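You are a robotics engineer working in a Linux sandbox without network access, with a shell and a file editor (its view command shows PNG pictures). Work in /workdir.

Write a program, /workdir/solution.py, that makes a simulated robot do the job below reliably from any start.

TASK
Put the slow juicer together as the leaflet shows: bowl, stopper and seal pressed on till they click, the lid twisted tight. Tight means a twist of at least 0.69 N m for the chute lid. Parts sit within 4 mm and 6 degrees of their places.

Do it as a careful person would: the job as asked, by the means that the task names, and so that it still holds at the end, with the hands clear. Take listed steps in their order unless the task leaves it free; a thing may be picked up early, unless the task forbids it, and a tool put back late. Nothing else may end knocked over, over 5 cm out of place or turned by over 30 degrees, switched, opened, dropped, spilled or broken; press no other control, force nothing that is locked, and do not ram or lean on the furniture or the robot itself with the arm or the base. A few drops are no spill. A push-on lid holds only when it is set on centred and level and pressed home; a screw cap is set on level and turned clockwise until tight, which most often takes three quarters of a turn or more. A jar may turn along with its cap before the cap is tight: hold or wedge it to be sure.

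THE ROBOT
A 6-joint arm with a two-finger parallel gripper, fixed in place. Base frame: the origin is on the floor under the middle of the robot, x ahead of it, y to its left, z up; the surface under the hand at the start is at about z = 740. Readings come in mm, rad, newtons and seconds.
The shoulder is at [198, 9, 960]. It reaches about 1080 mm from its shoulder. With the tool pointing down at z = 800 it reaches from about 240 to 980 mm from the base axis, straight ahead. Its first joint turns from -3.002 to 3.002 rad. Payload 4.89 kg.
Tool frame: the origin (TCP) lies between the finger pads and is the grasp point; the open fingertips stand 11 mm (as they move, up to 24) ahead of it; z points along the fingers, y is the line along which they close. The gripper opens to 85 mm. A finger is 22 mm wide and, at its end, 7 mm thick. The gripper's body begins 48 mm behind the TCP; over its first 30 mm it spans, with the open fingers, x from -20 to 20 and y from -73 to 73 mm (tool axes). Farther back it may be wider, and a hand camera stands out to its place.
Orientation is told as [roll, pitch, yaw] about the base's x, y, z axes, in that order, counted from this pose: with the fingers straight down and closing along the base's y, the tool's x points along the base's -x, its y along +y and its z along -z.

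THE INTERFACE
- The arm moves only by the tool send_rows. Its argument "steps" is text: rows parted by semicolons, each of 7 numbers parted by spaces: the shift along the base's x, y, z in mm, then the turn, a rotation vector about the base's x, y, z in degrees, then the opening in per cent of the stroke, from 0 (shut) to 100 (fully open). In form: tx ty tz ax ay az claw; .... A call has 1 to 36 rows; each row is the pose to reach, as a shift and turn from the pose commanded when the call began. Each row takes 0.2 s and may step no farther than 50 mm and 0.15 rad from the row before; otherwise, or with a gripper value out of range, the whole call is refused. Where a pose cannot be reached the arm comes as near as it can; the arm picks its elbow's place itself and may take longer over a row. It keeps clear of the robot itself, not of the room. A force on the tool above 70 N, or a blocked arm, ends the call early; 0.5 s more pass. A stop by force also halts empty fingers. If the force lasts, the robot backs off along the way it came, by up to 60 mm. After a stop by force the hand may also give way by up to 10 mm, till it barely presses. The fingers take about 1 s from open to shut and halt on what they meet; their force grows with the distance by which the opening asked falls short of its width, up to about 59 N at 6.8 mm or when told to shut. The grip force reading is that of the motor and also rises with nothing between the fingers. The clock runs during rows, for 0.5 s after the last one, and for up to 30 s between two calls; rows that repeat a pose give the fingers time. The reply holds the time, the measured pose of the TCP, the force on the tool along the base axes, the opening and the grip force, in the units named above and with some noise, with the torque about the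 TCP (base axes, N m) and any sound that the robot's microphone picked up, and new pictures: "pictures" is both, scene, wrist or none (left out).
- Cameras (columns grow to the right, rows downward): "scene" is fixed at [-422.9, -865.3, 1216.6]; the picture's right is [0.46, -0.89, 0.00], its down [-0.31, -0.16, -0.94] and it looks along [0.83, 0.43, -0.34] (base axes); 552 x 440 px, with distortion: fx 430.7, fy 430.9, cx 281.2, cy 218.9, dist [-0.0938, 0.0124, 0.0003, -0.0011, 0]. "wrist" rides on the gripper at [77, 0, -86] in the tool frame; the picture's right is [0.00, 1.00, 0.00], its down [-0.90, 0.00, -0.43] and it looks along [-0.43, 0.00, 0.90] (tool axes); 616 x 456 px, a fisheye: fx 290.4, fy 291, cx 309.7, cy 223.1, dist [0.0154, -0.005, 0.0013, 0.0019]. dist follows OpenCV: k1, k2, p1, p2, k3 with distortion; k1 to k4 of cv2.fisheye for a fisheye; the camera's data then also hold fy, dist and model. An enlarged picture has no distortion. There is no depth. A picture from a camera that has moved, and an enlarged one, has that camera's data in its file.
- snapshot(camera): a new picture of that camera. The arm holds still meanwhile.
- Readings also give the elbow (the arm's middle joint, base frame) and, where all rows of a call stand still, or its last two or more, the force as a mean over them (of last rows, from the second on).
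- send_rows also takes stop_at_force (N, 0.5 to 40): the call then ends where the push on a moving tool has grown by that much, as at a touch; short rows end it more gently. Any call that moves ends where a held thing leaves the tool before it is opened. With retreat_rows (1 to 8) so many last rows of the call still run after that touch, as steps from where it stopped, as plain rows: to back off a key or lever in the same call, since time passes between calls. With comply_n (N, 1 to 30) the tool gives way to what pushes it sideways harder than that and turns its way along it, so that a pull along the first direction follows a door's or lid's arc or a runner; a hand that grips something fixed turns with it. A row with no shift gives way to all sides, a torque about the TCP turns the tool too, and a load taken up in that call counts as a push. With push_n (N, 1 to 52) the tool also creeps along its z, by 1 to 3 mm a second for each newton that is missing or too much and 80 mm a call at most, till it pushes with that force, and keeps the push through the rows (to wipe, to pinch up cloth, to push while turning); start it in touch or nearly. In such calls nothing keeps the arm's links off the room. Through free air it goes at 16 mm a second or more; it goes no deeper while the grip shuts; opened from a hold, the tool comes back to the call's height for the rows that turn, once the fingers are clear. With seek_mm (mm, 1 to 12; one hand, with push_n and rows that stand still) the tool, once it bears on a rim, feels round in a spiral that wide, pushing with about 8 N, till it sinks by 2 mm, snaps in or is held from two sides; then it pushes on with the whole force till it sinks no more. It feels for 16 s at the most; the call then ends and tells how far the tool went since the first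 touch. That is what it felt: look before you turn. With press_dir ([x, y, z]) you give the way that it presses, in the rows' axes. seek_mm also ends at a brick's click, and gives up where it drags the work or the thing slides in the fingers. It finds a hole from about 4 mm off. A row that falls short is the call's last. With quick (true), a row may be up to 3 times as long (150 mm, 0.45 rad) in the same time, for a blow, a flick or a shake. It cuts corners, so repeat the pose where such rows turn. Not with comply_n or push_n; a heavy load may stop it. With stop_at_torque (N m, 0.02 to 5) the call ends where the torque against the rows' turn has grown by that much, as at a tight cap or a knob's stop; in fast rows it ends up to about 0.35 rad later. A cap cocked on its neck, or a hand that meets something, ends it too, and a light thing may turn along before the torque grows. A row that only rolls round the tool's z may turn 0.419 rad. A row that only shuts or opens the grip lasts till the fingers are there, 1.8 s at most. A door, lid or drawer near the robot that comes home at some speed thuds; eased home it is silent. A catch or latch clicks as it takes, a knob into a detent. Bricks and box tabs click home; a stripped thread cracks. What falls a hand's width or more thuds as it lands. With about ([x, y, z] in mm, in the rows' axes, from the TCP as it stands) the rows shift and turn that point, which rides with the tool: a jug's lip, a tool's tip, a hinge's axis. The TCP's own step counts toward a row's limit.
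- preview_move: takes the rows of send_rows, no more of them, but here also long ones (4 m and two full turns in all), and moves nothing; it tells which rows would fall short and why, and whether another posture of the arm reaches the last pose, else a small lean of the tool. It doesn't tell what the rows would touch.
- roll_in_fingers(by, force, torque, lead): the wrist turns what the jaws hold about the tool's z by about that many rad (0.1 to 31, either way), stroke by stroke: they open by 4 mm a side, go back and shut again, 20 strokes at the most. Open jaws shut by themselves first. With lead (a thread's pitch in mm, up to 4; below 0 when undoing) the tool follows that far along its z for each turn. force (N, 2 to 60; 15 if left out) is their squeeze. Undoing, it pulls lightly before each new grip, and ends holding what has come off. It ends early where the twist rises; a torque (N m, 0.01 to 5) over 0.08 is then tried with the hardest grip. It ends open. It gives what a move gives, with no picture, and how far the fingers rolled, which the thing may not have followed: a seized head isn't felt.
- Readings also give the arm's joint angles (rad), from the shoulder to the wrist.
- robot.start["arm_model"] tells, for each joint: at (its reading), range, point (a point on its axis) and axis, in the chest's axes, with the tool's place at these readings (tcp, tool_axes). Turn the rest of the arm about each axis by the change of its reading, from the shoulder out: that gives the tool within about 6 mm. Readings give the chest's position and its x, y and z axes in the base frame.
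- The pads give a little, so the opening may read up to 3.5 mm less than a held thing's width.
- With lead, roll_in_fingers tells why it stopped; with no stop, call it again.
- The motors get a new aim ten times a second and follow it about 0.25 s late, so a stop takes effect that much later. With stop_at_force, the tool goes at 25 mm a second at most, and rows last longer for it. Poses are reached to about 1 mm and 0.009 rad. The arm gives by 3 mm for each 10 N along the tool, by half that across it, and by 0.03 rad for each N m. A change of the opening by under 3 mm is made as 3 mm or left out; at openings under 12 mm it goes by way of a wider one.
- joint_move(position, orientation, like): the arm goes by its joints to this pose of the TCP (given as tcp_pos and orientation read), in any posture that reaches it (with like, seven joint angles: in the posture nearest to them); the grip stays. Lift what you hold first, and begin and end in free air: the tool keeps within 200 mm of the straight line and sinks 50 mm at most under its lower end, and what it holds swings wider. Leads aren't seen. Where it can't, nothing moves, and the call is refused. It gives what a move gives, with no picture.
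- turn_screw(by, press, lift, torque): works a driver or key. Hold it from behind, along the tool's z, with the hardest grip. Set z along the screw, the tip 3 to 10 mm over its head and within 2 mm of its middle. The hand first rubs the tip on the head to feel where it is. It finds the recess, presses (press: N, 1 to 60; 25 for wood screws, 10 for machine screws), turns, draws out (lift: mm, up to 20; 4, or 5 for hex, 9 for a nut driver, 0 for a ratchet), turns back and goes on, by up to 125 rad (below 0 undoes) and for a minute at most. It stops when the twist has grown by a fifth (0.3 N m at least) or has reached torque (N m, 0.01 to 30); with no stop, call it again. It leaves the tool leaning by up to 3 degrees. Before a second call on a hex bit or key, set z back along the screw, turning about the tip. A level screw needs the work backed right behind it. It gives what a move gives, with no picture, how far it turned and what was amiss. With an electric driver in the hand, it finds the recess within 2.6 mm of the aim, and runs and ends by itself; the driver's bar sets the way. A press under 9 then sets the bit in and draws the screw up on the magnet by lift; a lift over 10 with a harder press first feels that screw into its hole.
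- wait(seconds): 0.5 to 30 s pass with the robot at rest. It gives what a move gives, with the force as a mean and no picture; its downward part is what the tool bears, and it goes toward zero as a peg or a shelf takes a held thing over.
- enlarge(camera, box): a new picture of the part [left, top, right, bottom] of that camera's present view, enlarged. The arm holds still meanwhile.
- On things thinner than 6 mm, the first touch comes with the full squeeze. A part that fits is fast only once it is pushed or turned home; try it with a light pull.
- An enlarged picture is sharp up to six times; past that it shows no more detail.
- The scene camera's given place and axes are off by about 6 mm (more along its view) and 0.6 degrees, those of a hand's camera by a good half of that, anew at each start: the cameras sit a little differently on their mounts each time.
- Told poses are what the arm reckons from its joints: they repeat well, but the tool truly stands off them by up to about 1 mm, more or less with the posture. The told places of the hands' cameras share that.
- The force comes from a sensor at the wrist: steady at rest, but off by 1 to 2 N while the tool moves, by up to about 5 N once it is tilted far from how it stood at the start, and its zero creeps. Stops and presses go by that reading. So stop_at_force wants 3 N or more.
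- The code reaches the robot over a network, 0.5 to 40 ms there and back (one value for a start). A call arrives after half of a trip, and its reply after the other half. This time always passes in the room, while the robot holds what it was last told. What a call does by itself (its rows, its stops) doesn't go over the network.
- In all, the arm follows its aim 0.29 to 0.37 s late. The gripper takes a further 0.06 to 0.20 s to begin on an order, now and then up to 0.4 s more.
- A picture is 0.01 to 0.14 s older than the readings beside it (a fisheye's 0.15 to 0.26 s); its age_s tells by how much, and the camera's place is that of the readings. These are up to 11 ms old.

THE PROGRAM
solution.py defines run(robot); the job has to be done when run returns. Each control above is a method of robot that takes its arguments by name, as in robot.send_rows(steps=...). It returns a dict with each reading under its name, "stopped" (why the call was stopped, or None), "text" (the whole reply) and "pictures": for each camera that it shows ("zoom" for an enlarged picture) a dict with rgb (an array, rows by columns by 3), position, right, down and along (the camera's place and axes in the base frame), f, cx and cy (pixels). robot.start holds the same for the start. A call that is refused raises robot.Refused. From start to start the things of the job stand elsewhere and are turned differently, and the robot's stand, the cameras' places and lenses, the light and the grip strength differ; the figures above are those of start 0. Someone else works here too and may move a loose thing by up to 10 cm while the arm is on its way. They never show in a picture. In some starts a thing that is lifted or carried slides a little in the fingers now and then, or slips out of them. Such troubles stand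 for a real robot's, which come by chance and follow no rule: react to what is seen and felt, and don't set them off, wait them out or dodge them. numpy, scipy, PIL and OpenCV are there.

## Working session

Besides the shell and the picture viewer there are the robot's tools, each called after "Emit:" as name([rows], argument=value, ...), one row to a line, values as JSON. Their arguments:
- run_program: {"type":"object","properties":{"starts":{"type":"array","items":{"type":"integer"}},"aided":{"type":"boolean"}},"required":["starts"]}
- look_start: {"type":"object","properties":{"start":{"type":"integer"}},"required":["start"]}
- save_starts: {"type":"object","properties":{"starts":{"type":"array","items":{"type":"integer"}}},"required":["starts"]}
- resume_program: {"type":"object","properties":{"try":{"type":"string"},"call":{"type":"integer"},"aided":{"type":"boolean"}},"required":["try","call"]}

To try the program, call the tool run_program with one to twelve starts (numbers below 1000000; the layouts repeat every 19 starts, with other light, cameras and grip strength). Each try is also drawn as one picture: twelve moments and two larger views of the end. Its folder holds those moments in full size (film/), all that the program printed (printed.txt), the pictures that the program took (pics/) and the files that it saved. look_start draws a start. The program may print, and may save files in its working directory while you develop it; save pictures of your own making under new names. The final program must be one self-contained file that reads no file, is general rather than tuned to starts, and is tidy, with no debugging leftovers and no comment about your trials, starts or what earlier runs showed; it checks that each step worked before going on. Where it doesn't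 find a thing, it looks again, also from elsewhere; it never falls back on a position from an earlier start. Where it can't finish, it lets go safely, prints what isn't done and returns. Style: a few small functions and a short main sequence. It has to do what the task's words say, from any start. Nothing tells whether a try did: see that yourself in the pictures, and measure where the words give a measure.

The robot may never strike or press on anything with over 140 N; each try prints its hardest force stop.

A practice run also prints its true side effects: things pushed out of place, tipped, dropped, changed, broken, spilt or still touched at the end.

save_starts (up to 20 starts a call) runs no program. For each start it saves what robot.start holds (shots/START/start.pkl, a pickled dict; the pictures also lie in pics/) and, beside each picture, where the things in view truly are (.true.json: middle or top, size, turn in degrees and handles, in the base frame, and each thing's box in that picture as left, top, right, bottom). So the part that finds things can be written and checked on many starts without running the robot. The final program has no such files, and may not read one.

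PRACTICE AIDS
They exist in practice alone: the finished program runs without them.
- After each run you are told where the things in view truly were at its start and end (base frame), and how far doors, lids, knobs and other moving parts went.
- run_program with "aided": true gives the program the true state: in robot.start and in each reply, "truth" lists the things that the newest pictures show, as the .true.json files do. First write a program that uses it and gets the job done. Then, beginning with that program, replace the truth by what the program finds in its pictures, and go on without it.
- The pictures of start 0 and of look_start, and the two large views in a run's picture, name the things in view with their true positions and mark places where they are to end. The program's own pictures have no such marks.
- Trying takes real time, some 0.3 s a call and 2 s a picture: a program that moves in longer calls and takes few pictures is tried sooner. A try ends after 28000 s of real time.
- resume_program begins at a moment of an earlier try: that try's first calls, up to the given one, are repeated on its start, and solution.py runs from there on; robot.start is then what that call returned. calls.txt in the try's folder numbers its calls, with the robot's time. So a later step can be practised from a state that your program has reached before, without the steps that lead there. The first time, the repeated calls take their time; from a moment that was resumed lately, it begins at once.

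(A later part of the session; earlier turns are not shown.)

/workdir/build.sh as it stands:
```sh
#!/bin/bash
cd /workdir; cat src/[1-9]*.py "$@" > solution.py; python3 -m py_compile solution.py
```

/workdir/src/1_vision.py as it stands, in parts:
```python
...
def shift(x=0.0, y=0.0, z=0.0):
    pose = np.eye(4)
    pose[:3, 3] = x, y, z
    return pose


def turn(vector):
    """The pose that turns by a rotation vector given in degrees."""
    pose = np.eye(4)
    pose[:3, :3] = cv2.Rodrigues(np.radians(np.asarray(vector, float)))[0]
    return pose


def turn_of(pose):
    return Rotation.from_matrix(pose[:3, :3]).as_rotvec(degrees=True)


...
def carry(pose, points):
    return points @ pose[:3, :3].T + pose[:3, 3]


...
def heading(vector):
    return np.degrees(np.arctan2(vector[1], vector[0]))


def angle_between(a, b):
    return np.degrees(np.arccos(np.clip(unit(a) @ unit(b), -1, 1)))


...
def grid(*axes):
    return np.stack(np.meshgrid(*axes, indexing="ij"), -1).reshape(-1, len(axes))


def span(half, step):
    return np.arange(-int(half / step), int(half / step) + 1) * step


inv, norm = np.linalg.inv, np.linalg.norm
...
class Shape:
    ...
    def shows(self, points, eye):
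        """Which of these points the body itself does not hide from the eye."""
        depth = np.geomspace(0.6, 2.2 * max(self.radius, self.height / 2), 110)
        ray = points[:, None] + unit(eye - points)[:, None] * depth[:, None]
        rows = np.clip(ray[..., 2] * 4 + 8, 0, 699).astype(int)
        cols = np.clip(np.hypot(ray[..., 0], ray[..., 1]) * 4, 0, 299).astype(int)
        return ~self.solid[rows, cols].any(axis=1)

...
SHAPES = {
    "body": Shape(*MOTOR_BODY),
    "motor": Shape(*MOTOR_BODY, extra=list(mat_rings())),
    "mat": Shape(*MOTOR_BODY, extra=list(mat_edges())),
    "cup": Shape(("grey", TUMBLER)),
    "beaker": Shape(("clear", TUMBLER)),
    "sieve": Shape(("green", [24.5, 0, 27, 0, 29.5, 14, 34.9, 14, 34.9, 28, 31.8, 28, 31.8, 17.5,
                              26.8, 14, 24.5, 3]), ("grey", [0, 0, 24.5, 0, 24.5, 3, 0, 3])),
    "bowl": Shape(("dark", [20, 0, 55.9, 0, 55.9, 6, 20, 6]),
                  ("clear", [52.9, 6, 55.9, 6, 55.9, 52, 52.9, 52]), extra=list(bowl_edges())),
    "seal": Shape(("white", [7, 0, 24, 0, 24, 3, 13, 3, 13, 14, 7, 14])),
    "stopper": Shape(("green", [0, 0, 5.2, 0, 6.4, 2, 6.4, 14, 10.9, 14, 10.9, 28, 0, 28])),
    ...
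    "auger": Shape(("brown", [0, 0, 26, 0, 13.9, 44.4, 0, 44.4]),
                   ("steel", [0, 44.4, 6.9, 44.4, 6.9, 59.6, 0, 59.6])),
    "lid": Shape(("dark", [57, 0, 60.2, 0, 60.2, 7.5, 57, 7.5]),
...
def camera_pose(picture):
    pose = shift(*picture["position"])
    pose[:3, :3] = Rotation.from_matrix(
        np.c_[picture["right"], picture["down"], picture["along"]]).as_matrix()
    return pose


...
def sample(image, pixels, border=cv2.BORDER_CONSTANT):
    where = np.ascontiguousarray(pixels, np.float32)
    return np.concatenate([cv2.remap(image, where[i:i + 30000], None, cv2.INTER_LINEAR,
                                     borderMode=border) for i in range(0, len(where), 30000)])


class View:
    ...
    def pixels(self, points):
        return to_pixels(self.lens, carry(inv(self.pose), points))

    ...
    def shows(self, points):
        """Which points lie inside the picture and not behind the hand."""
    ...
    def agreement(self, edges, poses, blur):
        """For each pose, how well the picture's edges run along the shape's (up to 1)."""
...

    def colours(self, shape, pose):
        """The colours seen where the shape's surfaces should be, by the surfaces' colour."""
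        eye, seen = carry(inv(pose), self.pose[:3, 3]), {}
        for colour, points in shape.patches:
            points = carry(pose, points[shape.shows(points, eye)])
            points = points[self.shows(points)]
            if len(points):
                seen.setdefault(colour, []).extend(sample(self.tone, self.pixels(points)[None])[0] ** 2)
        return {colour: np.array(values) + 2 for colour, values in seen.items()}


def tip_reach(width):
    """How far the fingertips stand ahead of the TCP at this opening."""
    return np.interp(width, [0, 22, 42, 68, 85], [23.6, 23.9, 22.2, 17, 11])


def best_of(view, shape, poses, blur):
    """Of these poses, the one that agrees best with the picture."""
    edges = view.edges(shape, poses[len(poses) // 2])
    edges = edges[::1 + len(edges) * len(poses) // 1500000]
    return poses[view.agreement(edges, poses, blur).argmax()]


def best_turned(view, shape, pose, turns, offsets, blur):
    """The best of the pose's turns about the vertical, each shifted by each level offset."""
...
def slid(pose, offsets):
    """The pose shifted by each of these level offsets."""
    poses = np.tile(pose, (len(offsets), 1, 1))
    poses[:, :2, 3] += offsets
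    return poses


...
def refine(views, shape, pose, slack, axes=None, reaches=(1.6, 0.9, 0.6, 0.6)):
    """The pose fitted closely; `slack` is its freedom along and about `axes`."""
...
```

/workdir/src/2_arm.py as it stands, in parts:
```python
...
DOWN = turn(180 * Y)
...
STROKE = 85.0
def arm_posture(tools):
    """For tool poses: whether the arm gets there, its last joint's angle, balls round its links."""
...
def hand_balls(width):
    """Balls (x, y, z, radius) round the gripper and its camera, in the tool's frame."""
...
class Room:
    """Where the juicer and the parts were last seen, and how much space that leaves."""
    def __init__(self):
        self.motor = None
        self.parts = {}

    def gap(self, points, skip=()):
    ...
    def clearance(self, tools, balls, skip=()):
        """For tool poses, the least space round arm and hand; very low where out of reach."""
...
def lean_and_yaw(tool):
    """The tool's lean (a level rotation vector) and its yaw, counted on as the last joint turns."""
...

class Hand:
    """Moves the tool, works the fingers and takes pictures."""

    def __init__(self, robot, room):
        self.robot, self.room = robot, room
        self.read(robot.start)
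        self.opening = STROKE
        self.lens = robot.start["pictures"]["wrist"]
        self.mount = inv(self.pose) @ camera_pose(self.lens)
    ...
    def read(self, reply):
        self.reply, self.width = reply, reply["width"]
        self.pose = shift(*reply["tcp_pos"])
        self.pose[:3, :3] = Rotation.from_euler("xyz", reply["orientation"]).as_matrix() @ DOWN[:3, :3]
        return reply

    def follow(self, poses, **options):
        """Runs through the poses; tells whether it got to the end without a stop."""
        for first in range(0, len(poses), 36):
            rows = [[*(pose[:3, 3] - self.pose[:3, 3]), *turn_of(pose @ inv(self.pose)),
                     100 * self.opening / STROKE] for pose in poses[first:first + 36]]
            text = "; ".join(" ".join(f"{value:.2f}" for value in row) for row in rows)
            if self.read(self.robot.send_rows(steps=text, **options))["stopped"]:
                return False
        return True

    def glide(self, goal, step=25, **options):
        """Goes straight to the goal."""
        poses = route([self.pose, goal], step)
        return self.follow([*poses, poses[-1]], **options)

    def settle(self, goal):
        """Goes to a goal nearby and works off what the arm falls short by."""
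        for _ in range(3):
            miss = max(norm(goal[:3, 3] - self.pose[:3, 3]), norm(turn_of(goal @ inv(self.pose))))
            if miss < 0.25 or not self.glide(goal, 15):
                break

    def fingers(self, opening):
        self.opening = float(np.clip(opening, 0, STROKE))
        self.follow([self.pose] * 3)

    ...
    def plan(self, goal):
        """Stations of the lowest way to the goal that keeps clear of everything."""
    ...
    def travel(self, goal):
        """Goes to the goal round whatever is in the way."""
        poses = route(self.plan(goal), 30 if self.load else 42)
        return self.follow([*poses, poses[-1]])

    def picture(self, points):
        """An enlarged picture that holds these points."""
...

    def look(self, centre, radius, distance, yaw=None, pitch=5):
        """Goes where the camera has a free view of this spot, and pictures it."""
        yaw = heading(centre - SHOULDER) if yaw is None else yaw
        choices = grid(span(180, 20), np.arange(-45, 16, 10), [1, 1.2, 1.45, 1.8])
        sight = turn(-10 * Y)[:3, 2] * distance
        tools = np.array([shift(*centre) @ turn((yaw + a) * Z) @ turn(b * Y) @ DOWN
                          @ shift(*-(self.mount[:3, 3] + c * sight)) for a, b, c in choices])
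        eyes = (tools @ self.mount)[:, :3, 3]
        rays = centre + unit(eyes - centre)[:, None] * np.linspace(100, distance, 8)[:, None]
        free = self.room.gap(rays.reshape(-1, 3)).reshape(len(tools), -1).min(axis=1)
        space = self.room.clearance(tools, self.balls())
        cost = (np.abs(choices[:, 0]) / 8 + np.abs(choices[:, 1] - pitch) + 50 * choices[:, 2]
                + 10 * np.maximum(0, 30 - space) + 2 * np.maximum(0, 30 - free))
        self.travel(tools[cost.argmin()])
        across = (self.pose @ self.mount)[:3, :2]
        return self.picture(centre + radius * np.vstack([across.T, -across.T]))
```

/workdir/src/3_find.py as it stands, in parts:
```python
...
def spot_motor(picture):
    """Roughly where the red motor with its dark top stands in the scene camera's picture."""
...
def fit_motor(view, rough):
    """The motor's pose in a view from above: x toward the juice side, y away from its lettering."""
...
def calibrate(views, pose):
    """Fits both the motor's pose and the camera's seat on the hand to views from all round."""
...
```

```bash
cd /workdir; python3 - <<'E'
s=open('src/1_vision.py').read()
s=s.replace('("grey", [0, 0, 24.5','("white", [0, 0, 24.5').replace('("steel"','("white"')
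a=s.index('    def colours(self'); b=s.index('def tip_reach')
s=s[:a]+'''    def colour_share(self, shape, pose, wood):
        """How much of the shape has its own colours here, as set against the table's wood."""
        eye, hits = carry(inv(pose), self.pose[:3, 3]), []
        for colour, points in shape.patches:
            points = carry(pose, points[shape.shows(points, eye)])
            points = points[self.shows(points)]
            if len(points):
                seen = sample(self.tone, self.pixels(points)[None])[0] ** 2
                r, g, b = np.log((seen + 2) / wood).T
                plain = (r - b < -0.13) & (r - g > -0.42)
                hits.extend({"green": r - g < -0.42, "red": r - g > 0.4,
                             "brown": (r - b > 0.08) & (np.abs(r - g) < 0.4),
                             "dark": plain & (g < 0), "grey": plain & (g < 0),
                             "white": plain & (g > -0.1), "clear": plain & (g > -0.3)}[colour])
        return np.mean(hits) if hits else 0.0

    def rating(self, shape, pose, wood):
        """How well the shape at this pose fits the picture, in edges and colours (up to 1)."""
        edges = self.edges(shape, pose)
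        whole = len(edges) / len(shape.edges(carry(inv(pose), self.pose[:3, 3])))
        colours = min(1.0, 0.3 + self.colour_share(shape, pose, wood))
        return self.agreement(edges, pose[None], 0)[0] * colours * min(1.0, whole / 0.6)


'''+s[b:]
s=s.replace('''        points = carry(pose, points[shape.shows(points, eye)])
            points = points[self.shows(points)]
            if len(points):''','''        points = carry(pose, points)[shape.shows(points, eye) & self.shows(carry(pose, points))]
            if len(points):''')
open('src/1_vision.py','w').write(s)

s=open('src/2_arm.py').read()
s=s.replace('''        self.motor = None
        self.parts = {}
''','''        self.motor = self.wood = None
        self.parts = {}
''')
s=s.replace('''    def look(self, centre, radius, distance, yaw=None, pitch=5):
        """Goes where the camera has a free view of this spot, and pictures it."""''','''    def picture_round(self, centre, radius):
        across = (self.pose @ self.mount)[:3, :2]
        return self.picture(centre + radius * np.vstack([across.T, -across.T]))

    def face(self, centre, distance, yaw=None, pitch=5):
        """Goes where the camera has a free view of this spot."""''')
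s=s.replace('''        self.travel(tools[cost.argmin()])
        across = (self.pose @ self.mount)[:3, :2]
        return self.picture(centre + radius * np.vstack([across.T, -across.T]))
''','''        self.travel(tools[cost.argmin()])

    def look(self, centre, radius, distance, yaw=None, pitch=5):
        self.face(centre, distance, yaw, pitch)
        return self.picture_round(centre, radius)
''')
s=s.replace('''            if self.read(self.robot.send_rows(steps=text, **options))["stopped"]:
                return False
        return True
''','''            stopped = self.read(self.robot.send_rows(steps=text, **options))["stopped"]
            if self.load and self.width < self.load.width - 2.5:
                raise Mishap(f"the {self.load.name} has left the fingers")
            if stopped:
                return False
        return True
''')
s=s.replace('''class Hand:''','''class Mishap(Exception):
    """A step did not go as meant; it is tried again after a fresh look."""


@dataclass
class Load:
    """The part in the fingers: its pose in the tool's frame and the opening it was taken at."""
    name: str
    pose: np.ndarray
    width: float


class Hand:''')
s=s.replace('''        return self.follow([*poses, poses[-1]])

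    def picture(''','''        if not self.follow([*poses, poses[-1]]):
            raise Mishap(self.reply["stopped"])

    def picture(''')
open('src/2_arm.py','w').write(s)

s=open('src/3_find.py').read()
s+='''

def find_juicer(hand, room):
    rough = spot_motor(hand.robot.start["pictures"]["scene"])
    room.motor = fit_motor(hand.look(carry(rough, 60 * Z), 190, 400), rough)
    views, facing = [], heading(room.motor[:3, 1])
    for x, yaw, pitch in ((0, 0, -25), (-120, 0, 5), (120, 0, 5), (0, 80, 5), (0, 150, 5), (0, -100, -15)):
        hand.face(carry(room.motor, x * X + 60 * Z), 280, facing + yaw, pitch)
        views.append(hand.picture(carry(room.motor, SHAPES["motor"].hull)))
    hand.correction, room.motor = calibrate(views, room.motor)
'''
open('src/3_find.py','w').write(s)
E
cat > src/4_parts.py <<'E'


# ----------------------------------------------------------- finding the parts

@dataclass
class Part:
    """Where a part belongs on the motor, and how the fingers take it."""
    seat: tuple         # x and z of its foot in the motor's frame
    sink: float         # how far it goes down from first entering to its seat
    width: float        # of what the fingers close on
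    tips: float         # height of the fingertips over its foot
    wall: float = 0.0   # radius of the wall that is pinched; 0 where it is taken across
    squeeze: float = 8  # by how much the opening asked falls short of the width


PARTS = {
    "cup": Part((-100.9, 8), 5, 67, 44, squeeze=4),
    "beaker": Part((100.9, 8), 5, 67, 44, squeeze=4),
    "sieve": Part((100.9, 64), 14, 69.8, 15.5, squeeze=4),
    "bowl": Part((0, 114), 48, 3, 26, wall=54.2),
    "seal": Part((0, 120.8), 46, 26, 4.5),
    "stopper": Part((84.5, 126), 14, 21.8, 15),
    "frame": Part((0, 120), 46, 4.3, 51, wall=49.3),
    "basket": Part((0, 120), 60, 3, 62, wall=42.9),
    "auger": Part((0, 134.8), 58, 13.8, 46),
    "lid": Part((0, 156), 38, 44, 68),
    "hopper": Part((0, 236), 14, 3, 35.5, wall=44),
    "pusher": Part((0, 202), 78, 27.6, 75),
}
ON_TABLE = [4, 4, 0, 0, 0, 0]
SURE = 0.4


def upside_down(name):
    return shift(z=SHAPES[name].height) @ turn(180 * X)


def peaks(view, shape, rest, half, count):
    """The likeliest level shifts of this resting pose, by the picture's edges."""
    step = float(np.clip(half / 60, 1.5, 3))
    offsets = grid(span(half, step), span(half, step))
    edges = shape.edges(carry(inv(rest), view.pose[:3, 3]))
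    scores = view.agreement(edges[::1 + len(edges) // 110], slid(rest, offsets), step / 2)
    for _ in range(count):
        best = offsets[scores.argmax()]
        scores[norm(offsets - best, axis=1) < 12] = -1
        yield slid(rest, best[None])[0]


def pin_down(view, shape, pose):
    """Fits a part on the table that is known to within a few mm."""
    upright = shift(*pose[:3, 3])
    pose = best_of(view, shape.round, slid(pose, grid(span(4, 0.8), span(4, 0.8))), 0.5)
    if abs(pose[2, 2]) < 0.9:
        pose = best_turned(view, shape, pose, span(12, 3), grid(span(6, 1), span(6, 1)), 0.7)
    elif shape.round is not shape:
        keys = shape.rims[len(shape.round.rims):]
        turns = [pose @ turn(a * Z) for a in np.arange(0, 360, 1.5)]
        pose = max(turns, key=lambda p: view.agreement(keys, p[None], 0.8)[0])
    else:
        return refine([view], shape, pose, ON_TABLE)
    return refine([view], shape, pose, [4, 4, 0, 0, 0, 2], upright)


def sightings(view, name, rests, half, wood):
    """Rated poses of the part round these resting poses, the best first."""
    shape = SHAPES[name]
    rough = [pose for rest in rests for pose in peaks(view, shape.round, rest, half, 1 if half < 30 else 4)]
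    rough.sort(key=lambda pose: -view.rating(shape.round, pose, wood))
    poses = [pin_down(view, shape, pose) for pose in rough[:2]]
    return sorted(((view.rating(shape, pose, wood), pose) for pose in poses), key=lambda s: -s[0])


def middle(name, pose):
    return carry(pose, SHAPES[name].height / 2 * Z)


def taken(room, name, pose):
    """Whether another part is known to stand at this spot of the table."""
    return any(norm(middle(name, pose) - middle(other, at)) < 0.8 * SHAPES[other].radius
               for other, at in room.parts.items() if other != name)


def survey(hand, room, names):
    """Looks over the table round the motor and notes where these parts stand."""
    spots = [room.motor @ shift(x, y) for x, y in
             ((260, -140), (260, 130), (0, 170), (-260, 160), (-260, -140), (0, -170))]
    views = [hand.look(carry(spot, 30 * Z), 200, 430) for spot in spots]
    room.wood = np.median([view.tone[::9, ::9] ** 2 + 2 for view in views], axis=(0, 1, 2))
    found = []
    for name, (view, spot) in itertools.product(names, zip(views, spots)):
        rest = spot @ upside_down(name) if name == "stopper" else spot
        found += [(rating, name, pose) for rating, pose in sightings(view, name, [rest], 230, room.wood)]
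    for rating, name, pose in sorted(found, key=lambda s: -s[0]):
        if rating > SURE and name not in room.parts and not taken(room, name, pose):
            room.parts[name] = pose
            log("survey", name, rating, middle(name, pose))
E
cat > src/5_job.py <<'E'


# ------------------------------------------------------------ taking and placing

PAD = 4.0   # the point of the pads that bears on a part lies this far behind the fingertips


def corner_depth(lean):
    """How far the fingertip's lowest corner lies under that point when the tool leans."""
    return PAD * np.cos(np.radians(lean)) + 11 * abs(np.sin(np.radians(lean)))


def tool_at(point, yaw, lean, width):
    """The tool's pose with its pads on this point."""
    return shift(*point) @ turn(yaw * Z) @ turn(lean * Y) @ DOWN @ shift(z=PAD - tip_reach(width))


def raised(pose, height):
    return shift(z=height) @ pose


def open_for(part):
    return min(STROKE, part.width + 26)


def let_go_for(part):
    return min(STROKE, part.width + 14)


def seat_of(room, name):
    x, z = PARTS[name].seat
    return room.motor @ shift(x, 0, z)


def strain(tools):
    """A cost for poses that bring the last joint near its end."""
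    return np.abs(arm_posture(tools)[1]) / 40 + np.maximum(0, np.abs(arm_posture(tools)[1]) - 140) / 2


def space_over(room, tools, width, heights, skip):
    return np.min([room.clearance(raised(tools, h), hand_balls(width), skip) for h in heights], axis=0)


def plan_fitting(room, name):
    """The grasp (in the part's frame) and the part's pose at its seat that leave most room."""
    part, shape, start = PARTS[name], SHAPES[name], room.parts[name]
    leans = (0, -8, -16, -24, -32, -40)
    choices = grid(np.arange(0, 360, 15), leans, (1, -1) if part.wall else (0,))
    grasps = np.array([turn(spin * Z) @ tool_at([0, side * part.wall, part.tips + corner_depth(lean)],
                                                0, lean, part.width) for spin, lean, side in choices])

    def cost(tools, width, rise, skip):
        space = space_over(room, tools, width, (0, rise / 2, rise), skip)
        return strain(tools) + np.maximum(0, 22 - space) + 10 * np.maximum(0, 5 - space)
    costs = cost(start @ grasps, open_for(part), 70, [name]) + np.abs(choices[:, 1]) * 0.8
    if name == "bowl":
        costs += 40 * np.abs(np.sin(np.radians(choices[:, 0]))) ** 4
    seats = seat_of(room, name) @ np.array([turn(a * Z) for a in np.arange(0, 360 if shape.round is shape else 1, 15)])
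    best = []
    for i in np.argsort(costs)[:12 if len(seats) > 1 else None]:
        at_seat = cost(seats @ grasps[i], let_go_for(part), part.sink + 15, [name])
        best.append((costs[i] + at_seat.min(), grasps[i], seats[at_seat.argmin()]))
    total, grasp, seat = min(best, key=lambda plan: plan[0])
    log("plan", name, total, lean_and_yaw(start @ grasp), lean_and_yaw(seat @ grasp))
    if total > 1000:
        raise Mishap(f"the {name} is out of reach")
    return grasp, seat


def see_again(hand, room, name, half):
    """Fits the part afresh from where the hand is; fails if it is no longer there."""
    shape, pose = SHAPES[name], room.parts[name]
    points = carry(pose, shape.hull)
    view = hand.picture(np.vstack([points + half * way for way in (X, -X, Y, -Y)]))
    rating, seen = sightings(view, name, [pose], half, room.wood)[0]
    log("see", name, rating, seen[:3, 3], seen[:3, 3] - pose[:3, 3], view=view, fit=(name, seen))
    if rating < SURE:
        raise Mishap(f"the {name} is not where it was")
    room.parts[name] = seen


def gauge(hand, room):
    """Measures where the part really sits in the fingers."""
    load, shape = hand.load, SHAPES[hand.load.name]
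    points = carry(hand.pose @ load.pose, shape.hull)
    view = hand.picture(np.vstack([points + 8 * way for way in (X, -X, Y, -Y, -Z)]))
    pads = view.hand[0] @ shift(z=tip_reach(hand.width) - 2 * PAD)
    inner = inv(pads) @ view.hand[0] @ load.pose
    for half, step, blur in ((12, 2, 1.2), (2.1, 0.7, 0.4)):
        moves = [shift(x, 0, z) @ turn(1.5 * a * Y) for x, z, a in grid(*[span(half, step)] * 3)]
        inner = inv(pads) @ best_of(view, shape, pads @ np.array(moves) @ inner, blur)
    pose = refine([view], shape, pads @ inner, [1, 0.5, 1, 0.5, 1, 0.5], pads)
    rating, pose = view.rating(shape, pose, room.wood), inv(view.hand[0]) @ pose
    log("gauge", load.name, rating, pose[:3, 3] - load.pose[:3, 3], turn_of(pose @ inv(load.pose)), hand.width,
        view=view, fit=(load.name, view.hand[0] @ pose))
    load.pose = pose


def take(hand, room, name, grasp):
    """Grips the part, after a last look from just over it, and lifts it."""
    part = PARTS[name]
    hand.opening = open_for(part)
    hand.travel(raised(room.parts[name] @ grasp, 70))
    see_again(hand, room, name, 14)
    goal = room.parts[name] @ grasp
    hand.glide(raised(goal, 40))
    if not hand.glide(goal, 6, stop_at_force=6):
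        raise Mishap(f"the fingers met something over the {name}")
    see_again(hand, room, name, 5)
    hand.settle(room.parts[name] @ grasp)
    hand.fingers(part.width - part.squeeze)
    log("grip", name, hand.width, hand.reply["finger_force"], hand.reply["contact_force"])
    hand.load = Load(name, inv(hand.pose) @ room.parts.pop(name), hand.width)
    gauge(hand, room)
    hand.glide(raised(hand.pose, 70), 15)


def release(hand, room):
    """Opens the fingers where the part now rests and draws them off upward."""
    load, hand.load = hand.load, None
    room.parts[load.name] = hand.pose @ load.pose
    hand.fingers(let_go_for(PARTS[load.name]))
    hand.glide(raised(hand.pose, 55), 15)


def lower(hand, room, target, sink):
    """Brings the held part over its target and down till it touches; gives the height left."""
    hand.travel(raised(target @ inv(hand.load.pose), sink + 15))
    gauge(hand, room)
    goal = target @ inv(hand.load.pose)
    hand.settle(raised(goal, sink + 6))
    hand.glide(raised(goal, -6), 4, stop_at_force=5)
    log("lowered", carry(inv(target), (hand.pose @ hand.load.pose)[:3, 3]), hand.reply["contact_force"], hand.reply["stopped"])
    return hand.pose[2, 3] - goal[2, 3]


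def inspect(hand, room, name):
    """Fits the part at its seat; gives how far off it is, in mm and degrees."""
    shape, seat = SHAPES[name], seat_of(room, name)
    hand.face(carry(seat, shape.height * Z), 200, heading(-hand.pose[:3, 0]), -15)
    view = hand.picture(carry(room.parts[name], shape.hull * 1.15))
    pose = room.parts[name]
    pose = best_of(view, shape, np.array([shift(*o) @ pose for o in grid(*[span(4, 1)] * 3)]), 0.5)
    pose = refine([view], shape, pose, [2, 2, 2, 1, 1, 1])
    room.parts[name] = pose
    log("inspect", name, view.rating(shape, pose, room.wood), carry(inv(seat), pose[:3, 3]), angle_between(pose[:3, 2], Z), view=view, fit=(name, pose))
E
cat > dev/log.py <<'E'


import pickle, os
FITS=[]
def log(*a,view=None,fit=None):
    print(*[np.round(x,2).tolist() if isinstance(x,(np.ndarray,float,np.floating)) else x for x in a],*([f'#{len(FITS)}'] if view is not None else []),flush=True)
    if view is not None:
        FITS.append(1); pickle.dump((a[0],view.lens,inv(camera_pose(view.lens))@view.pose,view.hand,fit),open(f'fit{len(FITS)-1:03d}.pkl','wb'))
class Count:
    def __init__(s,r): s.r=r; s.n=0; s.start=r.start; s.Refused=r.Refused
    def __getattr__(s,k):
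        f=getattr(s.r,k)
        def g(**kw):
            s.n+=1; r=f(**kw)
            extra={a:b for a,b in r.items() if a not in KNOWN and 'times' not in a}
            if extra or (r['stopped'] and 'as much as was asked' not in r['stopped']): print('   !',s.n,k,r.get('t'),r['stopped'],extra)
            return r
        return g
KNOWN={'stopped','text','t','tcp_pos','orientation','contact_force','ft_torque','width','finger_force','joint angles','elbow','chest position','chest axes','pictures',"joints allow a turn about the tool's z of",'truth','taken'}
def save(hand,room,tag):
    hand.follow([hand.pose]); n=hand.robot.n
    pickle.dump((n,room.__dict__,{k:v for k,v in hand.__dict__.items() if k not in('robot','room','load')},hand.load and hand.load.__dict__),open(f'ck_{tag}.pkl','wb')); print('== checkpoint',tag,'call',n,'t',hand.reply['t'])
def restore(robot,path):
    n,r,h,l=pickle.load(open(path,'rb')); room=Room(); room.__dict__.update(r); hand=Hand.__new__(Hand); hand.__dict__.update(h)
    hand.robot=Count(robot); hand.robot.n=n; hand.room=room; hand.load=l and Load(**l); hand.read(robot.start); return hand,room
E
cat > dev/e3.py <<'E'
def run(robot):
    room=Room(); hand=Hand(Count(robot),room)
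    find_juicer(hand,room); log('motor',room.motor[:3,3],heading(room.motor[:3,0]),hand.correction[:3,3],turn_of(hand.correction))
    survey(hand,room,PARTS); save(hand,room,'survey')
    for name in ['cup','beaker','sieve','bowl']:
        grasp,seat=plan_fitting(room,name)
        take(hand,room,name,grasp)
        lower(hand,room,seat,PARTS[name].sink)
        if name=='bowl':
            save(hand,room,'bowl_down')
            for f in (10,20,30,40,50):
                hand.follow([hand.pose]*5,push_n=f); log('push',f,carry(inv(seat),(hand.pose@hand.load.pose)[:3,3]),hand.reply['contact_force'],hand.reply['ft_torque'])
            hand.follow([hand.pose]*5,push_n=2)
        release(hand,room); inspect(hand,room,name); save(hand,room,name)
E
./build.sh dev/log.py dev/e3.py
```

```text
(no output)
```

Emit:
run_program(starts=[2])

```text
start 2: the program ran to its end; ended at 249 s after 126 calls; force stops 0; side effects: none; picture: runs/013_start2/film.png
truly, at the start (base frame, mm): juice beaker middle [171.0, -641.0, 775.0], turned 93.0 degrees; pulp cup middle [539.0, -252.0, 775.0], turned -158.0 degrees; froth sieve middle [266.0, -562.0, 754.0], turned -54.0 degrees; wiper frame middle [268.0, -738.0, 770.0], turned -13.0 degrees; strainer basket middle [437.0, -795.0, 776.0], turned -38.0 degrees; auger middle [476.0, -358.0, 770.0], turned -97.0 degrees; hopper middle [659.0, -614.0, 762.0], turned 95.0 degrees; pusher middle [580.0, -710.0, 785.0], turned 63.0 degrees; juicer bowl middle [703.0, -339.0, 766.0], turned -59.0 degrees; spout stopper middle [317.0, -442.0, 754.0], turned 47.0 degrees; shaft seal middle [393.0, -411.0, 747.0], turned -3.0 degrees; chute lid middle [891.0, -522.0, 789.0], turned -10.0 degrees; juicer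 motor middle [502.0, -544.0, 821.0], turned -135.0 degrees
truly, at the end (base frame, mm): juice beaker middle [431.0, -616.0, 784.0], turned -148.0 degrees; pulp cup middle [573.0, -474.0, 784.0], turned 147.0 degrees; froth sieve middle [430.0, -617.0, 819.0], turned -73.0 degrees; wiper frame middle [268.0, -738.0, 770.0], turned -13.0 degrees; strainer basket middle [437.0, -795.0, 776.0], turned -38.0 degrees; auger middle [476.0, -358.0, 770.0], turned -97.0 degrees; hopper middle [659.0, -614.0, 762.0], turned 95.0 degrees; pusher middle [580.0, -710.0, 785.0], turned 63.0 degrees; juicer bowl middle [503.0, -549.0, 886.0], turned -100.0 degrees; spout stopper middle [317.0, -442.0, 754.0], turned 47.0 degrees; shaft seal middle [393.0, -411.0, 747.0], turned -3.0 degrees; chute lid middle [891.0, -522.0, 789.0], turned -10.0 degrees; juicer motor middle [502.0, -545.0, 821.0], turned -135.0 degrees; leaflet middle [671.0, -855.0, 873.0], turned -135.0 degrees
-339.09, 740.0] [-0.73, 0.29, 0.0] #15
see bowl 0.46 [702.02, -339.03, 740.0] [0.3, 0.07, 0.0] #16
   ! 103 send_rows 211.1 None {'out of reach, approached as far as the arm can': 'row 24 (row 24: joint 6 at its end (1 is at the shoulder); short by 3.0 mm and 0.052 rad)'}
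   ! 104 send_rows 212.2 None {'out of reach, approached as far as the arm can': 'row 2 (row 2: joint 6 at its end (1 is at the shoulder); short by 4.0 mm and 0.035 rad)'}
   ! 105 send_rows 213.2 None {'out of reach, approached as far as the arm can': 'row 2 (row 2: joint 6 at its end (1 is at the shoulder); short by 4.0 mm and 0.035 rad)'}
   ! 106 send_rows 215.0 None {'mean force': [0.6, -0.7, 0.83]}
grip bowl 4.1 52.8 [0.5, -0.6, 0.5]
gauge bowl 0.33 [3.14, 0.27, -3.48] [-0.22, 0.11, 0.01] 4.1 #17
   ! 109 send_rows 224.3 None {'mean force': [0.83, 0.1, -2.12]}
gauge bowl 0.35 [-0.05, 0.44, 0.83] [0.05, -0.27, 0.07] 4.1 #18
   ! 114 send_rows 231.4 stopped in row 16: the force on the tool changed by as much as was asked; the commanded pose now lies on the row's line, as far along as the tool got {'stopped in row 16': "the force on the tool changed by as much as was asked; the commanded pose now lies on the row's line, as far along as the tool got"}
lowered [-0.64, 0.39, 14.71] [0.8, 0.0, -1.4] stopped in row 16: the force on the tool changed by as much as was asked; the commanded pose now lies on the row's line, as far along as the tool got
   ! 115 send_rows 232.2 None {'mean force': [0.66, -0.33, -0.3]}
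== checkpoint bowl_down call 115 t 232.2
   ! 116 send_rows 233.8 None {'mean force': [-0.18, -0.17, 6.02]}
push 10 [-0.5, 0.31, 14.08] [-0.9, -0.3, 7.3] [0.43, -0.41, 0.09]
   ! 117 send_rows 235.5 None {'mean force': [-2.85, -1.68, 11.78]}
push 20 [1.23, 0.54, 8.94] [-4.0, -1.7, 13.0] [0.47, -0.61, 0.05]
   ! 118 send_rows 237.1 None {'mean force': [-7.93, 1.85, 25.53]}
push 30 [1.46, 0.38, 8.69] [-8.7, 2.3, 27.7] [0.37, -0.84, -0.02]
   ! 119 send_rows 238.7 None {'mean force': [-11.24, 7.1, 36.2]}
push 40 [2.09, -0.07, 7.63] [-12.1, 8.0, 37.2] [0.16, -0.88, -0.06]
   ! 120 send_rows 240.4 None {'mean force': [-15.17, 10.0, 46.55]}
push 50 [2.47, -0.28, 7.48] [-15.4, 10.5, 48.5] [-0.02, -0.87, -0.08]
   ! 121 send_rows 242.0 None {'mean force': [-4.97, -0.55, 12.06]}
   ! 122 send_rows 244.2 None {'mean force': [0.31, -0.56, -1.02]}
inspect bowl 0.47 [-0.02, 2.47, 4.43] 1.25 #19
   ! 126 send_rows 249.0 None {'mean force': [0.41, 0.05, -0.73]}
== checkpoint bowl call 126 t 249.0
```

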